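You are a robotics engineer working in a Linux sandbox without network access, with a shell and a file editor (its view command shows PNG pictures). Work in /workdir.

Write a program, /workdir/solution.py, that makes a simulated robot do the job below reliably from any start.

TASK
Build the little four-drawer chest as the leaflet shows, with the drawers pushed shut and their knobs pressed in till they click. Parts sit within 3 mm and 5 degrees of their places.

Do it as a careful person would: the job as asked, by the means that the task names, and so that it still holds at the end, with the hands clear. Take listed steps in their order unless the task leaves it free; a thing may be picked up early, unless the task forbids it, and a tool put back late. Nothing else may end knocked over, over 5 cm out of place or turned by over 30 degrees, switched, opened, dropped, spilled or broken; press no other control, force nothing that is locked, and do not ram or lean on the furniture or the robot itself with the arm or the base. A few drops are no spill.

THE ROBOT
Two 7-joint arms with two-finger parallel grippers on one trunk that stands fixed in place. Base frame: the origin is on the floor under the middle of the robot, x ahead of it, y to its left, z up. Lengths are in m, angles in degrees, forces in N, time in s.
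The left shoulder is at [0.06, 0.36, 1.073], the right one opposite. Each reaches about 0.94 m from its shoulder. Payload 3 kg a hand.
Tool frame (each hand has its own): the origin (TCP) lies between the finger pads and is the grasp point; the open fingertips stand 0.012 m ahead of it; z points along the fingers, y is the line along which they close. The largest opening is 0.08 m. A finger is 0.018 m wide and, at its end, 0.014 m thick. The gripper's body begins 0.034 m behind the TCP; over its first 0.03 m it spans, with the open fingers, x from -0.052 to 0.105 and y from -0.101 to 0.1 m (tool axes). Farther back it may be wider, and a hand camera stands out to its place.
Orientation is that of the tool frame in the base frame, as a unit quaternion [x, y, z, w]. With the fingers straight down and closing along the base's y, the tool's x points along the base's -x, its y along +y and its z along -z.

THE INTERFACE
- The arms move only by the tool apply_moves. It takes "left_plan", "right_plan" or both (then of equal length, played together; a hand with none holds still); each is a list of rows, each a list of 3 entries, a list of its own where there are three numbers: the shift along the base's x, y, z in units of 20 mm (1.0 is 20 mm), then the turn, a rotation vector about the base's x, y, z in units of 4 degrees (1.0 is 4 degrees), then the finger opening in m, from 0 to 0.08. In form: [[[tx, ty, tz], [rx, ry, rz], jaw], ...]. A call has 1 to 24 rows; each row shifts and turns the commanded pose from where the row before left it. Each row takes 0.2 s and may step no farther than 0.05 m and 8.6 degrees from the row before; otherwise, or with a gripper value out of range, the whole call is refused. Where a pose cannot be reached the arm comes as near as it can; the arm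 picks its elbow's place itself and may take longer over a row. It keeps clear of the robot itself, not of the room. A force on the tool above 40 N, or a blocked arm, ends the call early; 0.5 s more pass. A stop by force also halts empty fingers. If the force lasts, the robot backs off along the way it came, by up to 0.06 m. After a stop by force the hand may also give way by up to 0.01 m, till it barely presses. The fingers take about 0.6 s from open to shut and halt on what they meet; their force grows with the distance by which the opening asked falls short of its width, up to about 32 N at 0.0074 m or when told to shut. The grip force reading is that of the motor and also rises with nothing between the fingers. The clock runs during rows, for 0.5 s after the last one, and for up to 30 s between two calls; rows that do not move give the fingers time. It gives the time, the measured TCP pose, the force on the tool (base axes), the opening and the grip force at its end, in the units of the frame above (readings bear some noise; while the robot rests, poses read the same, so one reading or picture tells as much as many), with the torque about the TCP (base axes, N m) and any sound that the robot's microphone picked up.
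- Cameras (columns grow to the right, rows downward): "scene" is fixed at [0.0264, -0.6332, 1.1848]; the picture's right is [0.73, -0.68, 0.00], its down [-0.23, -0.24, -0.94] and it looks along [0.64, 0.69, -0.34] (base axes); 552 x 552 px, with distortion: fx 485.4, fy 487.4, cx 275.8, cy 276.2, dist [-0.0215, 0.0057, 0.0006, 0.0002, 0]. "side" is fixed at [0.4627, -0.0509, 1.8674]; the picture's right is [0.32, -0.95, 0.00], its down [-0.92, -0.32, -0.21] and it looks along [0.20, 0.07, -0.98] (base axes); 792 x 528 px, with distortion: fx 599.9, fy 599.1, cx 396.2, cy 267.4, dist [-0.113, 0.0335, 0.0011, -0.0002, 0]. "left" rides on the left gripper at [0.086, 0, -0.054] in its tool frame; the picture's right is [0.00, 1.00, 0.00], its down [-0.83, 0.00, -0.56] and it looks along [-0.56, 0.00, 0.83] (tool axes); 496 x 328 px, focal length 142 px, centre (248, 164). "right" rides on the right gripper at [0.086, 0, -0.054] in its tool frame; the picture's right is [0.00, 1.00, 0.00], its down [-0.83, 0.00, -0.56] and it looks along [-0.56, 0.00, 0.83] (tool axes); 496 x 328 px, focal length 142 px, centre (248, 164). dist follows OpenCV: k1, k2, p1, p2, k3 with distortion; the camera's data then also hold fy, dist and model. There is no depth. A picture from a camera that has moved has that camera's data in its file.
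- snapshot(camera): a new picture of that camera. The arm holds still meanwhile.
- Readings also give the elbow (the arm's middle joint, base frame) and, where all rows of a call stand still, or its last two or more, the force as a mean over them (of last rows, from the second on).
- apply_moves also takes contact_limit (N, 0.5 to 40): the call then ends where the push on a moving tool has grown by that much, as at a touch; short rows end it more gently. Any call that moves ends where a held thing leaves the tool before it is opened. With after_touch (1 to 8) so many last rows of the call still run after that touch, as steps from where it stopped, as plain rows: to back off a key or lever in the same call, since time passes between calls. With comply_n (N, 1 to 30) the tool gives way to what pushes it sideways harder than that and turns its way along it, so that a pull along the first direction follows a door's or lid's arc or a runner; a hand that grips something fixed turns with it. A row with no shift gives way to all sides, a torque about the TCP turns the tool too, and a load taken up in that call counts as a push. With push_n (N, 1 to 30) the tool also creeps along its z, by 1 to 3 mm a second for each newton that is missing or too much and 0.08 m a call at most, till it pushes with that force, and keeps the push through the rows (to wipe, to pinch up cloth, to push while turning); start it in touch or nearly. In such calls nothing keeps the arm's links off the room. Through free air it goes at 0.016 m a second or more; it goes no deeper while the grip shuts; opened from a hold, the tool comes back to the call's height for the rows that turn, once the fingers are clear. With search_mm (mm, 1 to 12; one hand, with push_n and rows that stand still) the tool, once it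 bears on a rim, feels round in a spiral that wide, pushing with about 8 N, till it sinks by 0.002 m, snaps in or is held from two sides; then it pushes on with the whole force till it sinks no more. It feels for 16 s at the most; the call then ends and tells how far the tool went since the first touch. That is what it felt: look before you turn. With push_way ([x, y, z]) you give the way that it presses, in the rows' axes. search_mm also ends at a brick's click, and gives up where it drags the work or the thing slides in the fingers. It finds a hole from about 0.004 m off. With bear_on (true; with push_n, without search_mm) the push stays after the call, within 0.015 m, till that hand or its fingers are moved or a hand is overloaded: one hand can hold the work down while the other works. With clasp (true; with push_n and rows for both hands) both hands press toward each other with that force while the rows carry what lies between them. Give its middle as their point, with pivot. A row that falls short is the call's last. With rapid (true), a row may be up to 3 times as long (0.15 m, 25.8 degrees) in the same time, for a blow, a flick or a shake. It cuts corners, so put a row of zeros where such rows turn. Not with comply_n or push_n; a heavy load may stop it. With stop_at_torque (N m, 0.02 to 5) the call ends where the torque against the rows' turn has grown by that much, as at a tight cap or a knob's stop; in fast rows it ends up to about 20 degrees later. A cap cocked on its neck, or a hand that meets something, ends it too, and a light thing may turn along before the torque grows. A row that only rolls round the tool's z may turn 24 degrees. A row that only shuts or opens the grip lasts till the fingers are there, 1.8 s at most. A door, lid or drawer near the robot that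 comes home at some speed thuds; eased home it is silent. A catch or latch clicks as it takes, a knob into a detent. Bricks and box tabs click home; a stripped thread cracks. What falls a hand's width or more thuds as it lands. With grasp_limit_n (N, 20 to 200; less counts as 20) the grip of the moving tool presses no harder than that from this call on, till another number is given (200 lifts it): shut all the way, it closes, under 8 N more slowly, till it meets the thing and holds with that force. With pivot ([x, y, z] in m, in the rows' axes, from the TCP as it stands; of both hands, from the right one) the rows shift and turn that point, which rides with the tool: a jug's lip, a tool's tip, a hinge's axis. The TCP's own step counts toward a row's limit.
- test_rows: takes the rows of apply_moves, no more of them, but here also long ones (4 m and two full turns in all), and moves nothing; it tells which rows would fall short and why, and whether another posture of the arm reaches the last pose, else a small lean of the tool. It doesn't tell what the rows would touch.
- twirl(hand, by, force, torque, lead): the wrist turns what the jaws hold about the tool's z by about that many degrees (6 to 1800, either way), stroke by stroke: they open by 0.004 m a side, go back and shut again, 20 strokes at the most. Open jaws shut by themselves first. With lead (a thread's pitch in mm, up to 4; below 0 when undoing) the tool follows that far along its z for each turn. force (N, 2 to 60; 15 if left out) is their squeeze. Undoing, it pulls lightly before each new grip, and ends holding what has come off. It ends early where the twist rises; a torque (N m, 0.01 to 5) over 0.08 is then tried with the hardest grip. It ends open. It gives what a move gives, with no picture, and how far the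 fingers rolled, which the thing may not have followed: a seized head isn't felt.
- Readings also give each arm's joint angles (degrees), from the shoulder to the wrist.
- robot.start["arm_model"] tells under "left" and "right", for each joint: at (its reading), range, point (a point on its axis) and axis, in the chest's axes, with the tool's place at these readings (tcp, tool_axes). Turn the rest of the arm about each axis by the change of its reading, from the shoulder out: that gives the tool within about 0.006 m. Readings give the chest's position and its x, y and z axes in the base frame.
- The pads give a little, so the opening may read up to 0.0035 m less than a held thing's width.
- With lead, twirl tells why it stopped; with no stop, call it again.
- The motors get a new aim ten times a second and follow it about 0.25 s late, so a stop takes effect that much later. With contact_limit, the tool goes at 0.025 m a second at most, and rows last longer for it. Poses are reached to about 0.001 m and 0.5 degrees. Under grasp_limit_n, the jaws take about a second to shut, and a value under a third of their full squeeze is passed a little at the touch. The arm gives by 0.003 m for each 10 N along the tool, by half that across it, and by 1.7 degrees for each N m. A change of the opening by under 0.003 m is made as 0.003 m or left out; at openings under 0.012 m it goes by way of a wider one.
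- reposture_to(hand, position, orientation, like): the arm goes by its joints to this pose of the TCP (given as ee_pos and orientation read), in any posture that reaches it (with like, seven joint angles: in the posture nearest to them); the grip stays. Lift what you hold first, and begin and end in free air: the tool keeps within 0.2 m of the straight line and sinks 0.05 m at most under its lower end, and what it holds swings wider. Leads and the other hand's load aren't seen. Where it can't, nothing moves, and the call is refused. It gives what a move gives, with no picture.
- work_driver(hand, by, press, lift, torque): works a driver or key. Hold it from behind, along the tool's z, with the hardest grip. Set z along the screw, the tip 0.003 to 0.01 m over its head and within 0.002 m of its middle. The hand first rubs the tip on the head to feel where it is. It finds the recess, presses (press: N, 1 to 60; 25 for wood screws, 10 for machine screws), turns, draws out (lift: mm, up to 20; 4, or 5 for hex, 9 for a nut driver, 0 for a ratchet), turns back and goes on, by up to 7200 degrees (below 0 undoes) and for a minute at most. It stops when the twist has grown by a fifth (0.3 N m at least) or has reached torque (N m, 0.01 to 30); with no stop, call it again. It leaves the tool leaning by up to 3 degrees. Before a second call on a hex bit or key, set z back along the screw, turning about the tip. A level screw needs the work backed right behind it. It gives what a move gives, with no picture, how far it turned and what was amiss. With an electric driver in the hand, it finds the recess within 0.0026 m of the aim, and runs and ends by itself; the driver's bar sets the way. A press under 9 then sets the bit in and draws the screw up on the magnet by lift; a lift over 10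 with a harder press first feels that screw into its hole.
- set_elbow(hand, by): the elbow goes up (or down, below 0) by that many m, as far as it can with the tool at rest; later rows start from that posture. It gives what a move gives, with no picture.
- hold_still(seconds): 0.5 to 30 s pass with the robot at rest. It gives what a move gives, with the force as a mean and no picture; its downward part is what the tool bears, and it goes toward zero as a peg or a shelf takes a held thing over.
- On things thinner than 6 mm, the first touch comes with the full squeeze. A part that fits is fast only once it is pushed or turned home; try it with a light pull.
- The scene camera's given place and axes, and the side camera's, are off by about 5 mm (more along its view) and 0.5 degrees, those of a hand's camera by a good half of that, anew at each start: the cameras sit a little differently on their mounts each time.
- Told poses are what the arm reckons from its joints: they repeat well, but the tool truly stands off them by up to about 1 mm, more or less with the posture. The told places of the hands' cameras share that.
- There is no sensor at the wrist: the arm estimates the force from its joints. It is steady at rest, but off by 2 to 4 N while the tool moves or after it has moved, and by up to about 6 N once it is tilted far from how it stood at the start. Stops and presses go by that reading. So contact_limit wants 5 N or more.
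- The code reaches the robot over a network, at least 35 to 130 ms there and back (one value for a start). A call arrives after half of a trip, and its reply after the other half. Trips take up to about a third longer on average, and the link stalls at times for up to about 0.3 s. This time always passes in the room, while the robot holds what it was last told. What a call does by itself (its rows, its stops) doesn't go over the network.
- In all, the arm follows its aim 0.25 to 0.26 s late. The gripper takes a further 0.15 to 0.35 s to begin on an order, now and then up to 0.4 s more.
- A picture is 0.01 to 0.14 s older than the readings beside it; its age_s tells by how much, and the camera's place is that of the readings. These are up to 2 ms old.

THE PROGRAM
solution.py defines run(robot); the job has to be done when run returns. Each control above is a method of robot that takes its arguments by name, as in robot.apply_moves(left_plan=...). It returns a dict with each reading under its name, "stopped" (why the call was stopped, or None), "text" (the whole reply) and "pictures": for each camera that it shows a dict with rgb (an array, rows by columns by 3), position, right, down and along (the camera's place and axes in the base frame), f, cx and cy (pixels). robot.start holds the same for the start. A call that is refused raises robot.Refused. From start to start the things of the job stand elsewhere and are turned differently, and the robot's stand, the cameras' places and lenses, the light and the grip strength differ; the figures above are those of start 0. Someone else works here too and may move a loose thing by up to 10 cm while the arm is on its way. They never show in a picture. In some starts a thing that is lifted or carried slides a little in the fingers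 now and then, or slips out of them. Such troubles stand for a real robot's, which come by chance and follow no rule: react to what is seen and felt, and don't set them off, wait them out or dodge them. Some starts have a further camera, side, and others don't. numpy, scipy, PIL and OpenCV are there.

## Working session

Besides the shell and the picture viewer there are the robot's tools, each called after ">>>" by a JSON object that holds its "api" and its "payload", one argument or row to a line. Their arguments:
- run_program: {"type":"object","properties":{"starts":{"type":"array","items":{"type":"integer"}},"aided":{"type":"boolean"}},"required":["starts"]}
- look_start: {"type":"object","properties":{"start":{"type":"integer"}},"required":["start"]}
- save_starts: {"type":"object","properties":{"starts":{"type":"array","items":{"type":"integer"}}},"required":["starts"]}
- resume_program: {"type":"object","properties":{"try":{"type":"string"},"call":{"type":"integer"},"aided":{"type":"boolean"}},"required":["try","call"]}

Start 0 reads:
time_s: 0.0
left_ee_pos: [0.5611, 0.2633, 1.072]
left_orientation: [0.0, 1.0, 0.0, 0.0]
left_wrist_force: [0.0, 0.0, 0.0]
left_torque: [0.0, 0.0, 0.0]
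left_gripper_width: 0.08
left_grasp_force: 0.0
left_joint angles: [5.2, -6.3, 5.6, 125.8, 0.7, 60.5, 10.4]
left_elbow: [0.1058, 0.3478, 1.3961]
right_ee_pos: [0.4963, -0.1898, 0.9842]
right_orientation: [0.0, 1.0, 0.0, 0.0]
right_wrist_force: [0.0, 0.0, 0.0]
right_torque: [0.0, 0.0, 0.0]
right_gripper_width: 0.08
right_grasp_force: 0.1
right_joint angles: [15.8, -6.6, 5.5, 140.2, 0.9, 46.4, 20.7]
right_elbow: [0.1011, -0.3402, 1.3959]
chest position: [-0.0002, -0.0, 1.0731]
chest axes: [[1.0, 0.0, 0.0], [0.0, 1.0, 0.0], [0.0, 0.0, 1.0]]
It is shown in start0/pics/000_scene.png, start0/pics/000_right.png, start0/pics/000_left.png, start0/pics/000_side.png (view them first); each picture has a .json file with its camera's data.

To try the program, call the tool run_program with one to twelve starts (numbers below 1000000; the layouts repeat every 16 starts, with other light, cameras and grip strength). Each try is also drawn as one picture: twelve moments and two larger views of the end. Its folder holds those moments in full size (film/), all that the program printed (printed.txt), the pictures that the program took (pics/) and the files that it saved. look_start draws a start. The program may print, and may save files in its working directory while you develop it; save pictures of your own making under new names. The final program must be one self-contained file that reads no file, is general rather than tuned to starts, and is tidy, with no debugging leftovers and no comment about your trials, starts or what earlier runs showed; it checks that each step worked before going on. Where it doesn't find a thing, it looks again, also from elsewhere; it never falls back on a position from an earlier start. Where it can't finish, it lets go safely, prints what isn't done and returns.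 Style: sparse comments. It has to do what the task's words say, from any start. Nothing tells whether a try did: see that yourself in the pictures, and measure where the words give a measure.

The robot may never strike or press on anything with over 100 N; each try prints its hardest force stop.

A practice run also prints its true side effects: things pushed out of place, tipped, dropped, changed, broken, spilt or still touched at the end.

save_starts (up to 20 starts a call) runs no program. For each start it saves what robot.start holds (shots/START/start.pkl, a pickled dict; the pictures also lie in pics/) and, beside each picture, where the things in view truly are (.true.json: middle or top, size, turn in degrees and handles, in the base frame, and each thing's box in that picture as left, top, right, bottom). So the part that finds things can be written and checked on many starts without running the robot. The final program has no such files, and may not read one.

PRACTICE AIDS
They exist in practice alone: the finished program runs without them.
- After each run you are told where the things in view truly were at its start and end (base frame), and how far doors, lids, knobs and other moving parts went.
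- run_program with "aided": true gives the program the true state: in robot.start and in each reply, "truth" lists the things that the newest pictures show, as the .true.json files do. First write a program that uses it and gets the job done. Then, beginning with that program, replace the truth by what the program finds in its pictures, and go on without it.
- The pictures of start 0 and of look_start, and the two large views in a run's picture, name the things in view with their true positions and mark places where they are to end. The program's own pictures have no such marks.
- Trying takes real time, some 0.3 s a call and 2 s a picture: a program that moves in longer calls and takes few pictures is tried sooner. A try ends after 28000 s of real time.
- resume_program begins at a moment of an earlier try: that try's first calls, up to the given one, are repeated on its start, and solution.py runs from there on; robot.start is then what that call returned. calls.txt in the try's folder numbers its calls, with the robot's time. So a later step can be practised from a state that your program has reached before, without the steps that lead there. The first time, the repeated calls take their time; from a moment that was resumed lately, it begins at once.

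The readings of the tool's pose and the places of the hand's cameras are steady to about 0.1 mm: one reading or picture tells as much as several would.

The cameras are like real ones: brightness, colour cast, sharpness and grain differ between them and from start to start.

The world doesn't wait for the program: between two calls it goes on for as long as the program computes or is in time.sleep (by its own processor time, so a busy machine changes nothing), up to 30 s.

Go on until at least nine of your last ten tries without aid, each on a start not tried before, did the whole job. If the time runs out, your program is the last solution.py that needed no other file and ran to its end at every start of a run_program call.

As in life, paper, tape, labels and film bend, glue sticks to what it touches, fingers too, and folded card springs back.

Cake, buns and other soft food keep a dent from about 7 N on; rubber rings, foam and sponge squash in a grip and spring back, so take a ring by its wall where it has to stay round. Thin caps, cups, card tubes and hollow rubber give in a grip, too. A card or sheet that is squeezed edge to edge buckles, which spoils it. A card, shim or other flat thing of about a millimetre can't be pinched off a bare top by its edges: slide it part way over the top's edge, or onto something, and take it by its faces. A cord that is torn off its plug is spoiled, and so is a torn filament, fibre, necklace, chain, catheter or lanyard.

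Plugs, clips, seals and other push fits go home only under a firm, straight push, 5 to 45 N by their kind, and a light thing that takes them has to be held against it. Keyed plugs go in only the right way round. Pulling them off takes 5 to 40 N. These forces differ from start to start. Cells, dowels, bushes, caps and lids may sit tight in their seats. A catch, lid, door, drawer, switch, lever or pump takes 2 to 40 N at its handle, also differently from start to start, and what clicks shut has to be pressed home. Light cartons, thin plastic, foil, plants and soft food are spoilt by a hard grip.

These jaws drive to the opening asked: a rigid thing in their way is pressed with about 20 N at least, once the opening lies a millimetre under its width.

```bash
cd /workdir; ls -laR . | head -50; cat start0/pics/*.json; nproc; free -g; python3 -c "import sys,cv2,scipy,numpy;print(sys.version,cv2.__version__,scipy.__version__,numpy.__version__)"; pip list 2>/dev/null
```

```text
.:
total 16
drwxr-xr-x  4 agent agent 4096 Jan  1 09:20 .
drwxr-xr-x 22 root  root  4096 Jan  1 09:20 ..
drwxr-xr-x  2 agent agent 4096 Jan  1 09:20 pics
drwxr-xr-x  3 agent agent 4096 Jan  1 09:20 start0

./pics:
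total 8
drwxr-xr-x 2 agent agent 4096 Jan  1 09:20 .
drwxr-xr-x 4 agent agent 4096 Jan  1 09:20 ..

./start0:
total 12
drwxr-xr-x 3 agent agent 4096 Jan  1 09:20 .
drwxr-xr-x 4 agent agent 4096 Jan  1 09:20 ..
drwxr-xr-x 2 agent agent 4096 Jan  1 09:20 pics

./start0/pics:
total 1488
drwxr-xr-x 2 agent agent   4096 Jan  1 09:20 .
drwxr-xr-x 3 agent agent   4096 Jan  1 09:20 ..
-rw-r--r-- 1 agent agent    194 Jan  1  1970 000_left.json
-rw-r--r-- 1 agent agent 264671 Jan  1  1970 000_left.png
-rw-r--r-- 1 agent agent    194 Jan  1  1970 000_right.json
-rw-r--r-- 1 agent agent 253592 Jan  1  1970 000_right.png
-rw-r--r-- 1 agent agent    277 Jan  1  1970 000_scene.json
-rw-r--r-- 1 agent agent 444797 Jan  1  1970 000_scene.png
-rw-r--r-- 1 agent agent    277 Jan  1  1970 000_side.json
-rw-r--r-- 1 agent agent 531530 Jan  1  1970 000_side.png
{"position": [0.4752, 0.263, 1.1259], "right": [-0.0007, 1.0, 0.0004], "down": [0.8266, 0.0004, 0.5628], "along": [0.5628, 0.0007, -0.8266], "f": 142.0, "cx": 248.0, "cy": 164.0, "age_s": 0.041}{"position": [0.4099, -0.1902, 1.0378], "right": [-0.0009, 1.0, 0.0004], "down": [0.827, 0.0006, 0.5623], "along": [0.5623, 0.0009, -0.827], "f": 142.0, "cx": 248.0, "cy": 164.0, "age_s": 0.021}{"position": [0.0264, -0.6332, 1.1848], "right": [0.7305, -0.6829, 0.0], "down": [-0.2288, -0.2448, -0.9422], "along": [0.6434, 0.6883, -0.3351], "f": 485.4, "cx": 275.8, "cy": 276.2, "fy": 487.4, "dist": [-0.0215, 0.0057, 0.0006, 0.0002, 0], "model": "radial", "age_s": 0.027}{"position": [0.4627, -0.0509, 1.8674], "right": [0.3235, -0.9462, 0.0], "down": [-0.9244, -0.3161, -0.2136], "along": [0.2021, 0.0691, -0.9769], "f": 599.9, "cx": 396.2, "cy": 267.4, "fy": 599.1, "dist": [-0.113, 0.0335, 0.0011, -0.0002, 0], "model": "radial", "age_s": 0.038}2
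               total        used        free      shared  buff/cache   available
Mem:               3           0           3           0           0           3
Swap:              0           0           0
3.13.15 (main, Aug  5 2026, 12:25:43) [GCC 15.3.0] 4.12.0 1.16.1 2.3.5
```

View /workdir/start0/pics/000_scene.png

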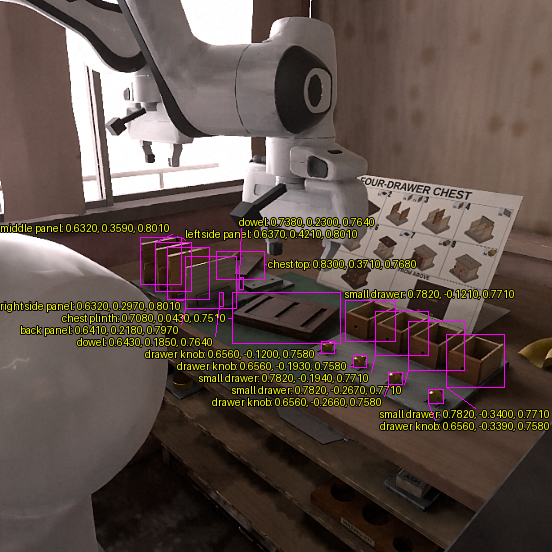

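View /workdir/start0/pics/000_side.png

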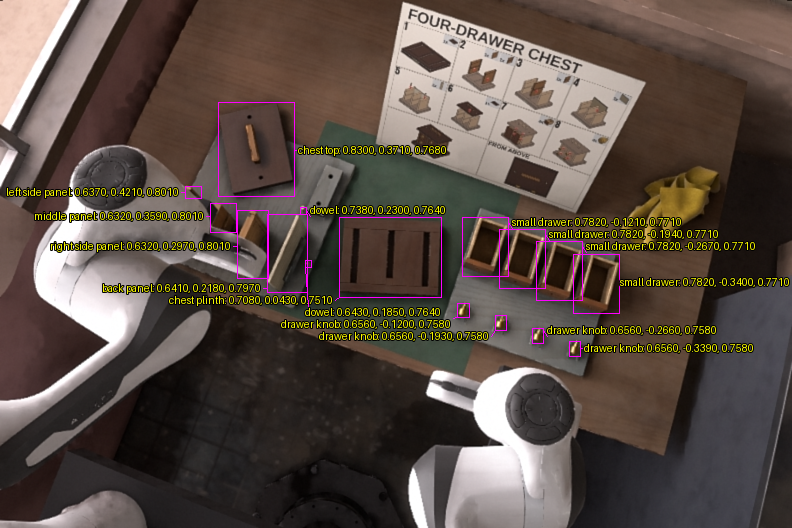

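View /workdir/start0/pics/000_left.png

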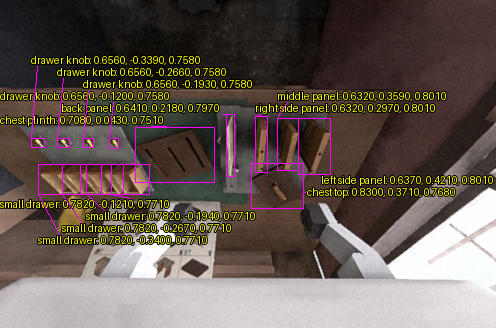

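View /workdir/start0/pics/000_right.png

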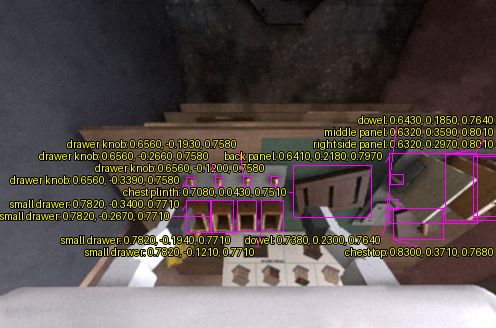

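>>> {"api": "save_starts", "payload": {
  "starts": [0,1,2,3,4,5,6,7,8,9,10,11,12,13,14,15]
}}

```text
shots/0: start.pkl, pics/000_scene.true.json, pics/000_right.true.json, pics/000_left.true.json, pics/000_side.true.json
shots/1: start.pkl, pics/000_scene.true.json, pics/000_right.true.json, pics/000_left.true.json, pics/000_side.true.json
shots/2: start.pkl, pics/000_scene.true.json, pics/000_right.true.json, pics/000_left.true.json, pics/000_side.true.json
shots/3: start.pkl, pics/000_scene.true.json, pics/000_right.true.json, pics/000_left.true.json, pics/000_side.true.json
shots/4: start.pkl, pics/000_scene.true.json, pics/000_right.true.json, pics/000_left.true.json, pics/000_side.true.json
shots/5: start.pkl, pics/000_scene.true.json, pics/000_right.true.json, pics/000_left.true.json, pics/000_side.true.json
shots/6: start.pkl, pics/000_scene.true.json, pics/000_right.true.json, pics/000_left.true.json, pics/000_side.true.json
shots/7: start.pkl, pics/000_scene.true.json, pics/000_right.true.json, pics/000_left.true.json, pics/000_side.true.json
shots/8: start.pkl, pics/000_scene.true.json, pics/000_right.true.json, pics/000_left.true.json, pics/000_side.true.json
shots/9: start.pkl, pics/000_scene.true.json, pics/000_right.true.json, pics/000_left.true.json, pics/000_side.true.json
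shots/10: start.pkl, pics/000_scene.true.json, pics/000_right.true.json, pics/000_left.true.json, pics/000_side.true.json
shots/11: start.pkl, pics/000_scene.true.json, pics/000_right.true.json, pics/000_left.true.json, pics/000_side.true.json
shots/12: start.pkl, pics/000_scene.true.json, pics/000_right.true.json, pics/000_left.true.json, pics/000_side.true.json
shots/13: start.pkl, pics/000_scene.true.json, pics/000_right.true.json, pics/000_left.true.json, pics/000_side.true.json
shots/14: start.pkl, pics/000_scene.true.json, pics/000_right.true.json, pics/000_left.true.json, pics/000_side.true.json
shots/15: start.pkl, pics/000_scene.true.json, pics/000_right.true.json, pics/000_left.true.json, pics/000_side.true.json
```

```bash
cd /workdir; ls -R shots/0; cat shots/0/pics/000_side.true.json; echo; python3 -c "
import pickle
d=pickle.load(open('shots/0/start.pkl','rb'))
for k,v in d.items():
    if k=='pictures':
        for c,p in v.items(): print(c,{kk:(vv if kk!='rgb' else vv.shape) for kk,vv in p.items()})
    else: print(k,':',v)
"
```

```text
shots/0:
pics
start.pkl

shots/0/pics:
000_left.json
000_left.png
000_left.true.json
000_right.json
000_right.png
000_right.true.json
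000_scene.json
000_scene.png
000_scene.true.json
000_side.json
000_side.png
000_side.true.json
{"time_s": 0.0, "things": [{"name": "chest plinth", "centre": [0.708, 0.043, 0.751], "size": [0.184, 0.144, 0.022], "yaw": 106.0, "tilt": 0, "foot_top_z": [0.74, 0.762], "box": [339, 217, 441, 297]}, {"name": "left side panel", "centre": [0.637, 0.421, 0.801], "size": [0.018, 0.106, 0.104], "yaw": -92.0, "tilt": 0, "foot_top_z": [0.749, 0.853], "box": [185, 186, 201, 198]}, {"name": "right side panel", "centre": [0.632, 0.297, 0.801], "size": [0.018, 0.106, 0.104], "yaw": -92.0, "tilt": 0, "foot_top_z": [0.749, 0.853], "box": [237, 210, 268, 278]}, {"name": "middle panel", "centre": [0.632, 0.359, 0.801], "size": [0.024, 0.093, 0.104], "yaw": -92.0, "tilt": 0, "foot_top_z": [0.749, 0.853], "box": [210, 203, 236, 232]}, {"name": "back panel", "centre": [0.641, 0.218, 0.797], "size": [0.131, 0.006, 0.096], "yaw": -2.0, "tilt": 0, "foot_top_z": [0.749, 0.844], "box": [267, 214, 307, 292]}, {"name": "dowel", "centre": [0.738, 0.23, 0.764], "size": [0.008, 0.008, 0.03], "yaw": -51.0, "tilt": 0, "foot_top_z": [0.749, 0.779], "box": [300, 207, 306, 214]}, {"name": "dowel", "centre": [0.643, 0.185, 0.764], "size": [0.008, 0.008, 0.03], "yaw": 33.0, "tilt": 0, "foot_top_z": [0.749, 0.779], "box": [305, 260, 311, 267]}, {"name": "chest top", "centre": [0.83, 0.371, 0.768], "size": [0.172, 0.12, 0.038], "yaw": 32.0, "tilt": 0, "foot_top_z": [0.749, 0.787], "box": [218, 102, 294, 196]}, {"name": "small drawer", "centre": [0.782, -0.121, 0.771], "size": [0.054, 0.044, 0.093], "yaw": -90.0, "tilt": 90, "foot_top_z": [0.749, 0.793], "box": [462, 217, 508, 276]}, {"name": "small drawer", "centre": [0.782, -0.194, 0.771], "size": [0.054, 0.044, 0.093], "yaw": -90.0, "tilt": 90, "foot_top_z": [0.749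, 0.793], "box": [499, 229, 545, 288]}, {"name": "small drawer", "centre": [0.782, -0.267, 0.771], "size": [0.054, 0.044, 0.093], "yaw": -90.0, "tilt": 90, "foot_top_z": [0.749, 0.793], "box": [536, 241, 582, 300]}, {"name": "small drawer", "centre": [0.782, -0.34, 0.771], "size": [0.054, 0.044, 0.093], "yaw": -90.0, "tilt": 90, "foot_top_z": [0.749, 0.793], "box": [573, 254, 619, 313]}, {"name": "drawer knob", "centre": [0.656, -0.12, 0.758], "size": [0.018, 0.018, 0.026], "yaw": -90.0, "tilt": 90, "foot_top_z": [0.748, 0.768], "box": [457, 303, 469, 317]}, {"name": "drawer knob", "centre": [0.656, -0.193, 0.758], "size": [0.018, 0.018, 0.026], "yaw": -90.0, "tilt": 90, "foot_top_z": [0.748, 0.768], "box": [495, 315, 506, 330]}, {"name": "drawer knob", "centre": [0.656, -0.266, 0.758], "size": [0.018, 0.018, 0.026], "yaw": -90.0, "tilt": 90, "foot_top_z": [0.748, 0.768], "box": [532, 328, 543, 343]}, {"name": "drawer knob", "centre": [0.656, -0.339, 0.758], "size": [0.018, 0.018, 0.026], "yaw": -90.0, "tilt": 90, "foot_top_z": [0.748, 0.768], "box": [569, 341, 580, 356]}]}
stopped : None
text : time_s: 0.0
left_ee_pos: [0.5611, 0.2633, 1.072]
left_orientation: [0.0, 1.0, 0.0, 0.0]
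left_wrist_force: [0.0, 0.0, 0.0]
left_torque: [0.0, 0.0, 0.0]
left_gripper_width: 0.08
left_grasp_force: 0.0
left_joint angles: [5.2, -6.3, 5.6, 125.8, 0.7, 60.5, 10.4]
left_elbow: [0.1058, 0.3478, 1.3961]
right_ee_pos: [0.4963, -0.1898, 0.9842]
right_orientation: [0.0, 1.0, 0.0, 0.0]
right_wrist_force: [0.0, 0.0, 0.0]
right_torque: [0.0, 0.0, 0.0]
right_gripper_width: 0.08
right_grasp_force: 0.1
right_joint angles: [15.8, -6.6, 5.5, 140.2, 0.9, 46.4, 20.7]
right_elbow: [0.1011, -0.3402, 1.3959]
chest position: [-0.0002, -0.0, 1.0731]
chest axes: [[1.0, 0.0, 0.0], [0.0, 1.0, 0.0], [0.0, 0.0, 1.0]]
time_s : 0.0
left_ee_pos : [0.5611, 0.2633, 1.072]
left_orientation : [0.0, 1.0, 0.0, 0.0]
left_wrist_force : [0.0, 0.0, 0.0]
left_torque : [0.0, 0.0, 0.0]
left_gripper_width : 0.08
left_grasp_force : 0.0
left_joint angles : [5.2, -6.3, 5.6, 125.8, 0.7, 60.5, 10.4]
left_elbow : [0.1058, 0.3478, 1.3961]
right_ee_pos : [0.4963, -0.1898, 0.9842]
right_orientation : [0.0, 1.0, 0.0, 0.0]
right_wrist_force : [0.0, 0.0, 0.0]
right_torque : [0.0, 0.0, 0.0]
right_gripper_width : 0.08
right_grasp_force : 0.1
right_joint angles : [15.8, -6.6, 5.5, 140.2, 0.9, 46.4, 20.7]
right_elbow : [0.1011, -0.3402, 1.3959]
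chest position : [-0.0002, -0.0, 1.0731]
chest axes : [[1.0, 0.0, 0.0], [0.0, 1.0, 0.0], [0.0, 0.0, 1.0]]
scene {'position': array([ 0.0264, -0.6332,  1.1848]), 'right': array([ 0.7305, -0.6829,  0.    ]), 'down': array([-0.2288, -0.2448, -0.9422]), 'along': array([ 0.6434,  0.6883, -0.3351]), 'f': 485.4, 'cx': 275.8, 'cy': 276.2, 'fy': 487.4, 'dist': array([-0.0215,  0.0057,  0.0006,  0.0002,  0.    ]), 'model': 'radial', 'age_s': 0.027, 'rgb': (552, 552, 3)}
right {'position': array([ 0.4099, -0.1902,  1.0378]), 'right': array([-9.e-04,  1.e+00,  4.e-04]), 'down': array([8.270e-01, 6.000e-04, 5.623e-01]), 'along': array([ 0.5623,  0.0009, -0.827 ]), 'f': 142.0, 'cx': 248.0, 'cy': 164.0, 'age_s': 0.021, 'rgb': (328, 496, 3)}
left {'position': array([0.4752, 0.263 , 1.1259]), 'right': array([-7.e-04,  1.e+00,  4.e-04]), 'down': array([8.266e-01, 4.000e-04, 5.628e-01]), 'along': array([ 5.628e-01,  7.000e-04, -8.266e-01]), 'f': 142.0, 'cx': 248.0, 'cy': 164.0, 'age_s': 0.041, 'rgb': (328, 496, 3)}
side {'position': array([ 0.4627, -0.0509,  1.8674]), 'right': array([ 0.3235, -0.9462,  0.    ]), 'down': array([-0.9244, -0.3161, -0.2136]), 'along': array([ 0.2021,  0.0691, -0.9769]), 'f': 599.9, 'cx': 396.2, 'cy': 267.4, 'fy': 599.1, 'dist': array([-0.113 ,  0.0335,  0.0011, -0.0002,  0.    ]), 'model': 'radial', 'age_s': 0.038, 'rgb': (528, 792, 3)}
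arm_model : {'left': {'at': [5.21, -6.33, 5.57, 125.77, 0.7, 60.52, 10.38], 'range': [[-164.0, 164.0], [-99.0, 99.0], [-164.0, 164.0], [6.0, 174.0], [-164.0, 164.0], [-33.0, 179.0], [-209.0, 119.0]], 'point': [[0.06, 0.36, 0.0], [0.06, 0.36, 0.0], [0.0253, 0.3632, 0.3141], [0.1059, 0.3478, 0.3231], [0.4744, 0.2791, 0.206], [0.4744, 0.2791, 0.206], [0.561, 0.2632, 0.099]], 'axis': [[0.0, 0.0, -1.0], [0.0908, 0.9959, 0.0], [0.1098, -0.01, -0.9939], [0.1864, 0.9824, 0.0107], [-0.8563, 0.1572, 0.492], [0.1805, 0.9836, 0.0], [-0.0001, 0.0, 1.0]], 'slides': [False, False, False, False, False, False, False], 'tcp': [0.561, 0.2632, -0.001], 'tool_axes': [[-1.0, 0.0004, -0.0001], [0.0004, 1.0, 0.0], [0.0001, 0.0, -1.0]]}, 'right': {'at': [15.81, -6.65, 5.49, 140.23, 0.9, 46.41, 20.66], 'range': [[-164.0, 164.0], [-99.0, 99.0], [-164.0, 164.0], [6.0, 174.0], [-164.0, 164.0], [-33.0, 179.0], [-209.0, 119.0]], 'point': [[0.06, -0.36, 0.0], [0.06, -0.36, 0.0], [0.0248, -0.37, 0.3139], [0.1011, -0.3401, 0.3234], [0.4141, -0.2208, 0.1182], [0.4141, -0.2208, 0.1182], [0.4964, -0.1897, 0.0112]], 'axis': [[0.0, 0.0, 1.0], [-0.2725, 0.9621, 0.0], [-0.1114, -0.0315, 0.9933], [-0.3627, 0.9319, -0.0111], [0.6775, 0.2555, -0.6898], [-0.3526, 0.9358, 0.0003], [-0.0004, 0.0001, -1.0]], 'slides': [False, False, False, False, False, False, False], 'tcp': [0.4963, -0.1897, -0.0888], 'tool_axes': [[-1.0, 0.0002, 0.0004], [0.0002, 1.0, 0.0001], [-0.0004, 0.0001, -1.0]]}}
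```

```bash
cd /workdir; cat > tab.py <<'E'
import json,glob,pickle,sys
for s in map(int,sys.argv[1:]):
    d=pickle.load(open(f'shots/{s}/start.pkl','rb'))
    print('== start',s,list(d['pictures']),d['left_ee_pos'],d['right_ee_pos'],d['chest position'], 'sh',d['arm_model']['left']['point'][0])
    seen={}
    for f in glob.glob(f'shots/{s}/pics/*.true.json'):
        for t in json.load(open(f))['things']:
            seen[(t['name'],tuple(t['centre']))]=t
    for k,t in sorted(seen.items()):
        print('  ',t['name'],t['centre'],t['size'],t['yaw'],t['tilt'],t['foot_top_z'],{k:v for k,v in t.items() if k not in('name','centre','size','yaw','tilt','foot_top_z','box')} or '')
E
python3 tab.py 0 1 2 3 4 5 6 7
```

```text
== start 0 ['scene', 'right', 'left', 'side'] [0.5611, 0.2633, 1.072] [0.4963, -0.1898, 0.9842] [-0.0002, -0.0, 1.0731] sh [0.06, 0.36, 0.0]
   back panel [0.641, 0.218, 0.797] [0.131, 0.006, 0.096] -2.0 0 [0.749, 0.844] 
   chest plinth [0.708, 0.043, 0.751] [0.184, 0.144, 0.022] 106.0 0 [0.74, 0.762] 
   chest top [0.83, 0.371, 0.768] [0.172, 0.12, 0.038] 32.0 0 [0.749, 0.787] 
   dowel [0.643, 0.185, 0.764] [0.008, 0.008, 0.03] 33.0 0 [0.749, 0.779] 
   dowel [0.738, 0.23, 0.764] [0.008, 0.008, 0.03] -51.0 0 [0.749, 0.779] 
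   drawer knob [0.656, -0.339, 0.758] [0.018, 0.018, 0.026] -90.0 90 [0.748, 0.768] 
   drawer knob [0.656, -0.266, 0.758] [0.018, 0.018, 0.026] -90.0 90 [0.748, 0.768] 
   drawer knob [0.656, -0.193, 0.758] [0.018, 0.018, 0.026] -90.0 90 [0.748, 0.768] 
   drawer knob [0.656, -0.12, 0.758] [0.018, 0.018, 0.026] -90.0 90 [0.748, 0.768] 
   left side panel [0.637, 0.421, 0.801] [0.018, 0.106, 0.104] -92.0 0 [0.749, 0.853] 
   middle panel [0.632, 0.359, 0.801] [0.024, 0.093, 0.104] -92.0 0 [0.749, 0.853] 
   right side panel [0.632, 0.297, 0.801] [0.018, 0.106, 0.104] -92.0 0 [0.749, 0.853] 
   small drawer [0.782, -0.34, 0.771] [0.054, 0.044, 0.093] -90.0 90 [0.749, 0.793] 
   small drawer [0.782, -0.267, 0.771] [0.054, 0.044, 0.093] -90.0 90 [0.749, 0.793] 
   small drawer [0.782, -0.194, 0.771] [0.054, 0.044, 0.093] -90.0 90 [0.749, 0.793] 
   small drawer [0.782, -0.121, 0.771] [0.054, 0.044, 0.093] -90.0 90 [0.749, 0.793] 
== start 1 ['scene', 'right', 'left', 'side'] [0.5178, -0.022, 1.0054] [0.3302, -0.4261, 1.0858] [0.0001, 0.0001, 1.073] sh [0.06, 0.36, 0.0]
   back panel [0.673, -0.234, 0.797] [0.131, 0.006, 0.096] -50.0 0 [0.749, 0.844] 
   chest plinth [0.624, -0.445, 0.751] [0.184, 0.144, 0.022] 118.0 0 [0.74, 0.762] 
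   chest top [0.88, -0.256, 0.768] [0.172, 0.12, 0.038] -140.0 0 [0.749, 0.787] 
   dowel [0.468, -0.349, 0.755] [0.008, 0.008, 0.03] 77.0 0 [0.74, 0.77] 
   dowel [0.725, -0.261, 0.764] [0.008, 0.008, 0.03] -18.0 0 [0.749, 0.779] 
   drawer knob [0.295, -0.633, 0.758] [0.018, 0.018, 0.026] -135.0 90 [0.748, 0.768] 
   drawer knob [0.347, -0.581, 0.758] [0.018, 0.018, 0.026] -135.0 90 [0.748, 0.768] 
   drawer knob [0.398, -0.529, 0.758] [0.018, 0.018, 0.026] -135.0 90 [0.748, 0.768] 
   drawer knob [0.45, -0.478, 0.758] [0.018, 0.018, 0.026] -135.0 90 [0.748, 0.768] 
   left side panel [0.82, -0.095, 0.801] [0.018, 0.106, 0.104] -140.0 0 [0.749, 0.853] 
   middle panel [0.77, -0.133, 0.801] [0.024, 0.093, 0.104] -140.0 0 [0.749, 0.853] 
   right side panel [0.725, -0.175, 0.801] [0.018, 0.106, 0.104] -140.0 0 [0.749, 0.853] 
   small drawer [0.384, -0.722, 0.771] [0.054, 0.044, 0.093] -135.0 90 [0.749, 0.793] 
   small drawer [0.435, -0.67, 0.771] [0.054, 0.044, 0.093] -135.0 90 [0.749, 0.793] 
   small drawer [0.487, -0.619, 0.771] [0.054, 0.044, 0.093] -135.0 90 [0.749, 0.793] 
   small drawer [0.538, -0.567, 0.771] [0.054, 0.044, 0.093] -135.0 90 [0.749, 0.793] 
== start 2 ['scene', 'right', 'left', 'side'] [0.5024, 0.2471, 1.0848] [0.5405, -0.2888, 1.0224] [0.0001, 0.0001, 1.0729] sh [0.06, 0.36, 0.0]
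   back panel [0.65, 0.21, 0.797] [0.131, 0.006, 0.096] 0.0 0 [0.749, 0.844] 
   chest plinth [0.829, 0.03, 0.751] [0.184, 0.144, 0.022] 175.0 0 [0.74, 0.762] 
   chest top [0.815, 0.331, 0.768] [0.172, 0.12, 0.038] 74.0 0 [0.749, 0.787] 
   dowel [0.656, 0.157, 0.755] [0.008, 0.008, 0.03] 144.0 0 [0.74, 0.77] 
   dowel [0.676, 0.13, 0.755] [0.008, 0.008, 0.03] 128.0 0 [0.74, 0.77] 
   drawer knob [0.656, -0.339, 0.758] [0.018, 0.018, 0.026] -90.0 90 [0.748, 0.768] 
   drawer knob [0.656, -0.266, 0.758] [0.018, 0.018, 0.026] -90.0 90 [0.748, 0.768] 
   drawer knob [0.656, -0.193, 0.758] [0.018, 0.018, 0.026] -90.0 90 [0.748, 0.768] 
   drawer knob [0.656, -0.12, 0.758] [0.018, 0.018, 0.026] -90.0 90 [0.748, 0.768] 
   left side panel [0.638, 0.412, 0.801] [0.018, 0.106, 0.104] -90.0 0 [0.749, 0.853] 
   middle panel [0.635, 0.35, 0.801] [0.024, 0.093, 0.104] -90.0 0 [0.749, 0.853] 
   right side panel [0.638, 0.288, 0.801] [0.018, 0.106, 0.104] -90.0 0 [0.749, 0.853] 
   small drawer [0.782, -0.34, 0.771] [0.054, 0.044, 0.093] -90.0 90 [0.749, 0.793] 
   small drawer [0.782, -0.267, 0.771] [0.054, 0.044, 0.093] -90.0 90 [0.749, 0.793] 
   small drawer [0.782, -0.194, 0.771] [0.054, 0.044, 0.093] -90.0 90 [0.749, 0.793] 
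   small drawer [0.782, -0.121, 0.771] [0.054, 0.044, 0.093] -90.0 90 [0.749, 0.793] 
== start 3 ['scene', 'right', 'left', 'side'] [0.5526, 0.1865, 0.9938] [0.599, -0.2474, 1.0826] [0.0, -0.0002, 1.0729] sh [0.06, 0.36, 0.0]
   back panel [0.7, 0.21, 0.797] [0.131, 0.006, 0.096] 0.0 0 [0.749, 0.844] 
   chest plinth [0.875, 0.051, 0.751] [0.184, 0.144, 0.022] -179.0 0 [0.74, 0.762] 
   chest top [0.833, 0.362, 0.768] [0.172, 0.12, 0.038] 88.0 0 [0.749, 0.787] 
   dowel [0.724, 0.146, 0.755] [0.008, 0.008, 0.03] 115.0 0 [0.74, 0.77] 
   dowel [0.785, 0.235, 0.764] [0.008, 0.008, 0.03] 38.0 0 [0.749, 0.779] 
   drawer knob [0.706, -0.339, 0.758] [0.018, 0.018, 0.026] -90.0 90 [0.748, 0.768] 
   drawer knob [0.706, -0.266, 0.758] [0.018, 0.018, 0.026] -90.0 90 [0.748, 0.768] 
   drawer knob [0.706, -0.193, 0.758] [0.018, 0.018, 0.026] -90.0 90 [0.748, 0.768] 
   drawer knob [0.706, -0.12, 0.758] [0.018, 0.018, 0.026] -90.0 90 [0.748, 0.768] 
   left side panel [0.688, 0.412, 0.801] [0.018, 0.106, 0.104] -90.0 0 [0.749, 0.853] 
   middle panel [0.685, 0.35, 0.801] [0.024, 0.093, 0.104] -90.0 0 [0.749, 0.853] 
   right side panel [0.688, 0.288, 0.801] [0.018, 0.106, 0.104] -90.0 0 [0.749, 0.853] 
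   small drawer [0.832, -0.34, 0.771] [0.054, 0.044, 0.093] -90.0 90 [0.749, 0.793] 
   small drawer [0.832, -0.267, 0.771] [0.054, 0.044, 0.093] -90.0 90 [0.749, 0.793] 
   small drawer [0.832, -0.194, 0.771] [0.054, 0.044, 0.093] -90.0 90 [0.749, 0.793] 
   small drawer [0.832, -0.121, 0.771] [0.054, 0.044, 0.093] -90.0 90 [0.749, 0.793] 
== start 4 ['scene', 'right', 'left', 'side'] [0.5329, 0.1467, 1.0794] [0.6184, -0.2533, 1.013] [0.0001, -0.0, 1.0729] sh [0.06, 0.36, 0.0]
   back panel [0.648, 0.154, 0.797] [0.131, 0.006, 0.096] 1.0 0 [0.749, 0.844] 
   chest plinth [0.758, -0.007, 0.751] [0.184, 0.144, 0.022] 84.0 0 [0.74, 0.762] 
   chest top [0.796, 0.301, 0.768] [0.172, 0.12, 0.038] -89.0 0 [0.749, 0.787] 
   dowel [0.642, 0.033, 0.755] [0.008, 0.008, 0.03] -110.0 0 [0.74, 0.77] 
   dowel [0.752, 0.129, 0.764] [0.008, 0.008, 0.03] -27.0 0 [0.749, 0.779] 
   drawer knob [0.656, -0.389, 0.758] [0.018, 0.018, 0.026] -90.0 90 [0.748, 0.768] 
   drawer knob [0.656, -0.316, 0.758] [0.018, 0.018, 0.026] -90.0 90 [0.748, 0.768] 
   drawer knob [0.656, -0.243, 0.758] [0.018, 0.018, 0.026] -90.0 90 [0.748, 0.768] 
   drawer knob [0.656, -0.17, 0.758] [0.018, 0.018, 0.026] -90.0 90 [0.748, 0.768] 
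   left side panel [0.634, 0.356, 0.801] [0.018, 0.106, 0.104] -89.0 0 [0.749, 0.853] 
   middle panel [0.632, 0.294, 0.801] [0.024, 0.093, 0.104] -89.0 0 [0.749, 0.853] 
   right side panel [0.635, 0.232, 0.801] [0.018, 0.106, 0.104] -89.0 0 [0.749, 0.853] 
   small drawer [0.782, -0.39, 0.771] [0.054, 0.044, 0.093] -90.0 90 [0.749, 0.793] 
   small drawer [0.782, -0.317, 0.771] [0.054, 0.044, 0.093] -90.0 90 [0.749, 0.793] 
   small drawer [0.782, -0.244, 0.771] [0.054, 0.044, 0.093] -90.0 90 [0.749, 0.793] 
   small drawer [0.782, -0.171, 0.771] [0.054, 0.044, 0.093] -90.0 90 [0.749, 0.793] 
== start 5 ['scene', 'right', 'left', 'side'] [0.5111, 0.3027, 0.9892] [0.5123, -0.2536, 1.0465] [0.0001, 0.0, 1.0731] sh [0.06, 0.36, 0.0]
   back panel [0.632, 0.252, 0.797] [0.131, 0.006, 0.096] -2.0 0 [0.749, 0.844] 
   chest plinth [0.808, 0.084, 0.751] [0.184, 0.144, 0.022] 84.0 0 [0.74, 0.762] 
   chest top [0.824, 0.4, 0.768] [0.172, 0.12, 0.038] 60.0 0 [0.749, 0.787] 
   dowel [0.626, 0.1, 0.755] [0.008, 0.008, 0.03] -5.0 0 [0.74, 0.77] 
   dowel [0.638, 0.125, 0.755] [0.008, 0.008, 0.03] -8.0 0 [0.74, 0.77] 
   drawer knob [0.656, -0.289, 0.758] [0.018, 0.018, 0.026] -90.0 90 [0.748, 0.768] 
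   drawer knob [0.656, -0.216, 0.758] [0.018, 0.018, 0.026] -90.0 90 [0.748, 0.768] 
   drawer knob [0.656, -0.143, 0.758] [0.018, 0.018, 0.026] -90.0 90 [0.748, 0.768] 
   drawer knob [0.656, -0.07, 0.758] [0.018, 0.018, 0.026] -90.0 90 [0.748, 0.768] 
   left side panel [0.627, 0.455, 0.801] [0.018, 0.106, 0.104] -92.0 0 [0.749, 0.853] 
   middle panel [0.622, 0.393, 0.801] [0.024, 0.093, 0.104] -92.0 0 [0.749, 0.853] 
   right side panel [0.623, 0.331, 0.801] [0.018, 0.106, 0.104] -92.0 0 [0.749, 0.853] 
   small drawer [0.782, -0.29, 0.771] [0.054, 0.044, 0.093] -90.0 90 [0.749, 0.793] 
   small drawer [0.782, -0.217, 0.771] [0.054, 0.044, 0.093] -90.0 90 [0.749, 0.793] 
   small drawer [0.782, -0.144, 0.771] [0.054, 0.044, 0.093] -90.0 90 [0.749, 0.793] 
   small drawer [0.782, -0.071, 0.771] [0.054, 0.044, 0.093] -90.0 90 [0.749, 0.793] 
== start 6 ['scene', 'right', 'left', 'side'] [0.5124, 0.2237, 1.0497] [0.6146, -0.3194, 1.0071] [-0.0001, -0.0, 1.073] sh [0.06, 0.36, 0.0]
   back panel [0.65, 0.21, 0.797] [0.131, 0.006, 0.096] 0.0 0 [0.749, 0.844] 
   chest plinth [0.777, 0.035, 0.751] [0.184, 0.144, 0.022] -88.0 0 [0.74, 0.762] 
   chest top [0.824, 0.368, 0.768] [0.172, 0.12, 0.038] -4.0 0 [0.749, 0.787] 
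   dowel [0.741, 0.236, 0.764] [0.008, 0.008, 0.03] -79.0 0 [0.749, 0.779] 
   dowel [0.822, 0.157, 0.755] [0.008, 0.008, 0.03] 92.0 0 [0.74, 0.77] 
   drawer knob [0.651, -0.123, 0.758] [0.018, 0.018, 0.026] -88.0 90 [0.748, 0.768] 
   drawer knob [0.653, -0.196, 0.758] [0.018, 0.018, 0.026] -88.0 90 [0.748, 0.768] 
   drawer knob [0.655, -0.269, 0.758] [0.018, 0.018, 0.026] -88.0 90 [0.748, 0.768] 
   drawer knob [0.657, -0.342, 0.758] [0.018, 0.018, 0.026] -88.0 90 [0.748, 0.768] 
   left side panel [0.638, 0.412, 0.801] [0.018, 0.106, 0.104] -90.0 0 [0.749, 0.853] 
   middle panel [0.635, 0.35, 0.801] [0.024, 0.093, 0.104] -90.0 0 [0.749, 0.853] 
   right side panel [0.638, 0.288, 0.801] [0.018, 0.106, 0.104] -90.0 0 [0.749, 0.853] 
   small drawer [0.777, -0.12, 0.771] [0.054, 0.044, 0.093] -88.0 90 [0.749, 0.793] 
   small drawer [0.779, -0.193, 0.771] [0.054, 0.044, 0.093] -88.0 90 [0.749, 0.793] 
   small drawer [0.781, -0.266, 0.771] [0.054, 0.044, 0.093] -88.0 90 [0.749, 0.793] 
   small drawer [0.783, -0.339, 0.771] [0.054, 0.044, 0.093] -88.0 90 [0.749, 0.793] 
== start 7 ['scene', 'right', 'left', 'side'] [0.6065, 0.2821, 1.0172] [0.6342, -0.2522, 1.0282] [0.0001, 0.0002, 1.073] sh [0.06, 0.36, 0.0]
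   back panel [0.692, 0.22, 0.797] [0.131, 0.006, 0.096] 0.0 0 [0.749, 0.844] 
   chest plinth [0.825, 0.044, 0.751] [0.184, 0.144, 0.022] -88.0 0 [0.74, 0.762] 
   chest top [0.872, 0.327, 0.768] [0.172, 0.12, 0.038] 174.0 0 [0.749, 0.787] 
   dowel [0.686, 0.199, 0.764] [0.008, 0.008, 0.03] -132.0 0 [0.749, 0.779] 
   dowel [0.774, 0.16, 0.755] [0.008, 0.008, 0.03] 43.0 0 [0.74, 0.77] 
   drawer knob [0.706, -0.339, 0.758] [0.018, 0.018, 0.026] -90.0 90 [0.748, 0.768] 
   drawer knob [0.706, -0.266, 0.758] [0.018, 0.018, 0.026] -90.0 90 [0.748, 0.768] 
   drawer knob [0.706, -0.193, 0.758] [0.018, 0.018, 0.026] -90.0 90 [0.748, 0.768] 
   drawer knob [0.706, -0.12, 0.758] [0.018, 0.018, 0.026] -90.0 90 [0.748, 0.768] 
   left side panel [0.68, 0.422, 0.801] [0.018, 0.106, 0.104] -90.0 0 [0.749, 0.853] 
   middle panel [0.677, 0.36, 0.801] [0.024, 0.093, 0.104] -90.0 0 [0.749, 0.853] 
   right side panel [0.68, 0.298, 0.801] [0.018, 0.106, 0.104] -90.0 0 [0.749, 0.853] 
   small drawer [0.832, -0.34, 0.771] [0.054, 0.044, 0.093] -90.0 90 [0.749, 0.793] 
   small drawer [0.832, -0.267, 0.771] [0.054, 0.044, 0.093] -90.0 90 [0.749, 0.793] 
   small drawer [0.832, -0.194, 0.771] [0.054, 0.044, 0.093] -90.0 90 [0.749, 0.793] 
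   small drawer [0.832, -0.121, 0.771] [0.054, 0.044, 0.093] -90.0 90 [0.749, 0.793] 
```

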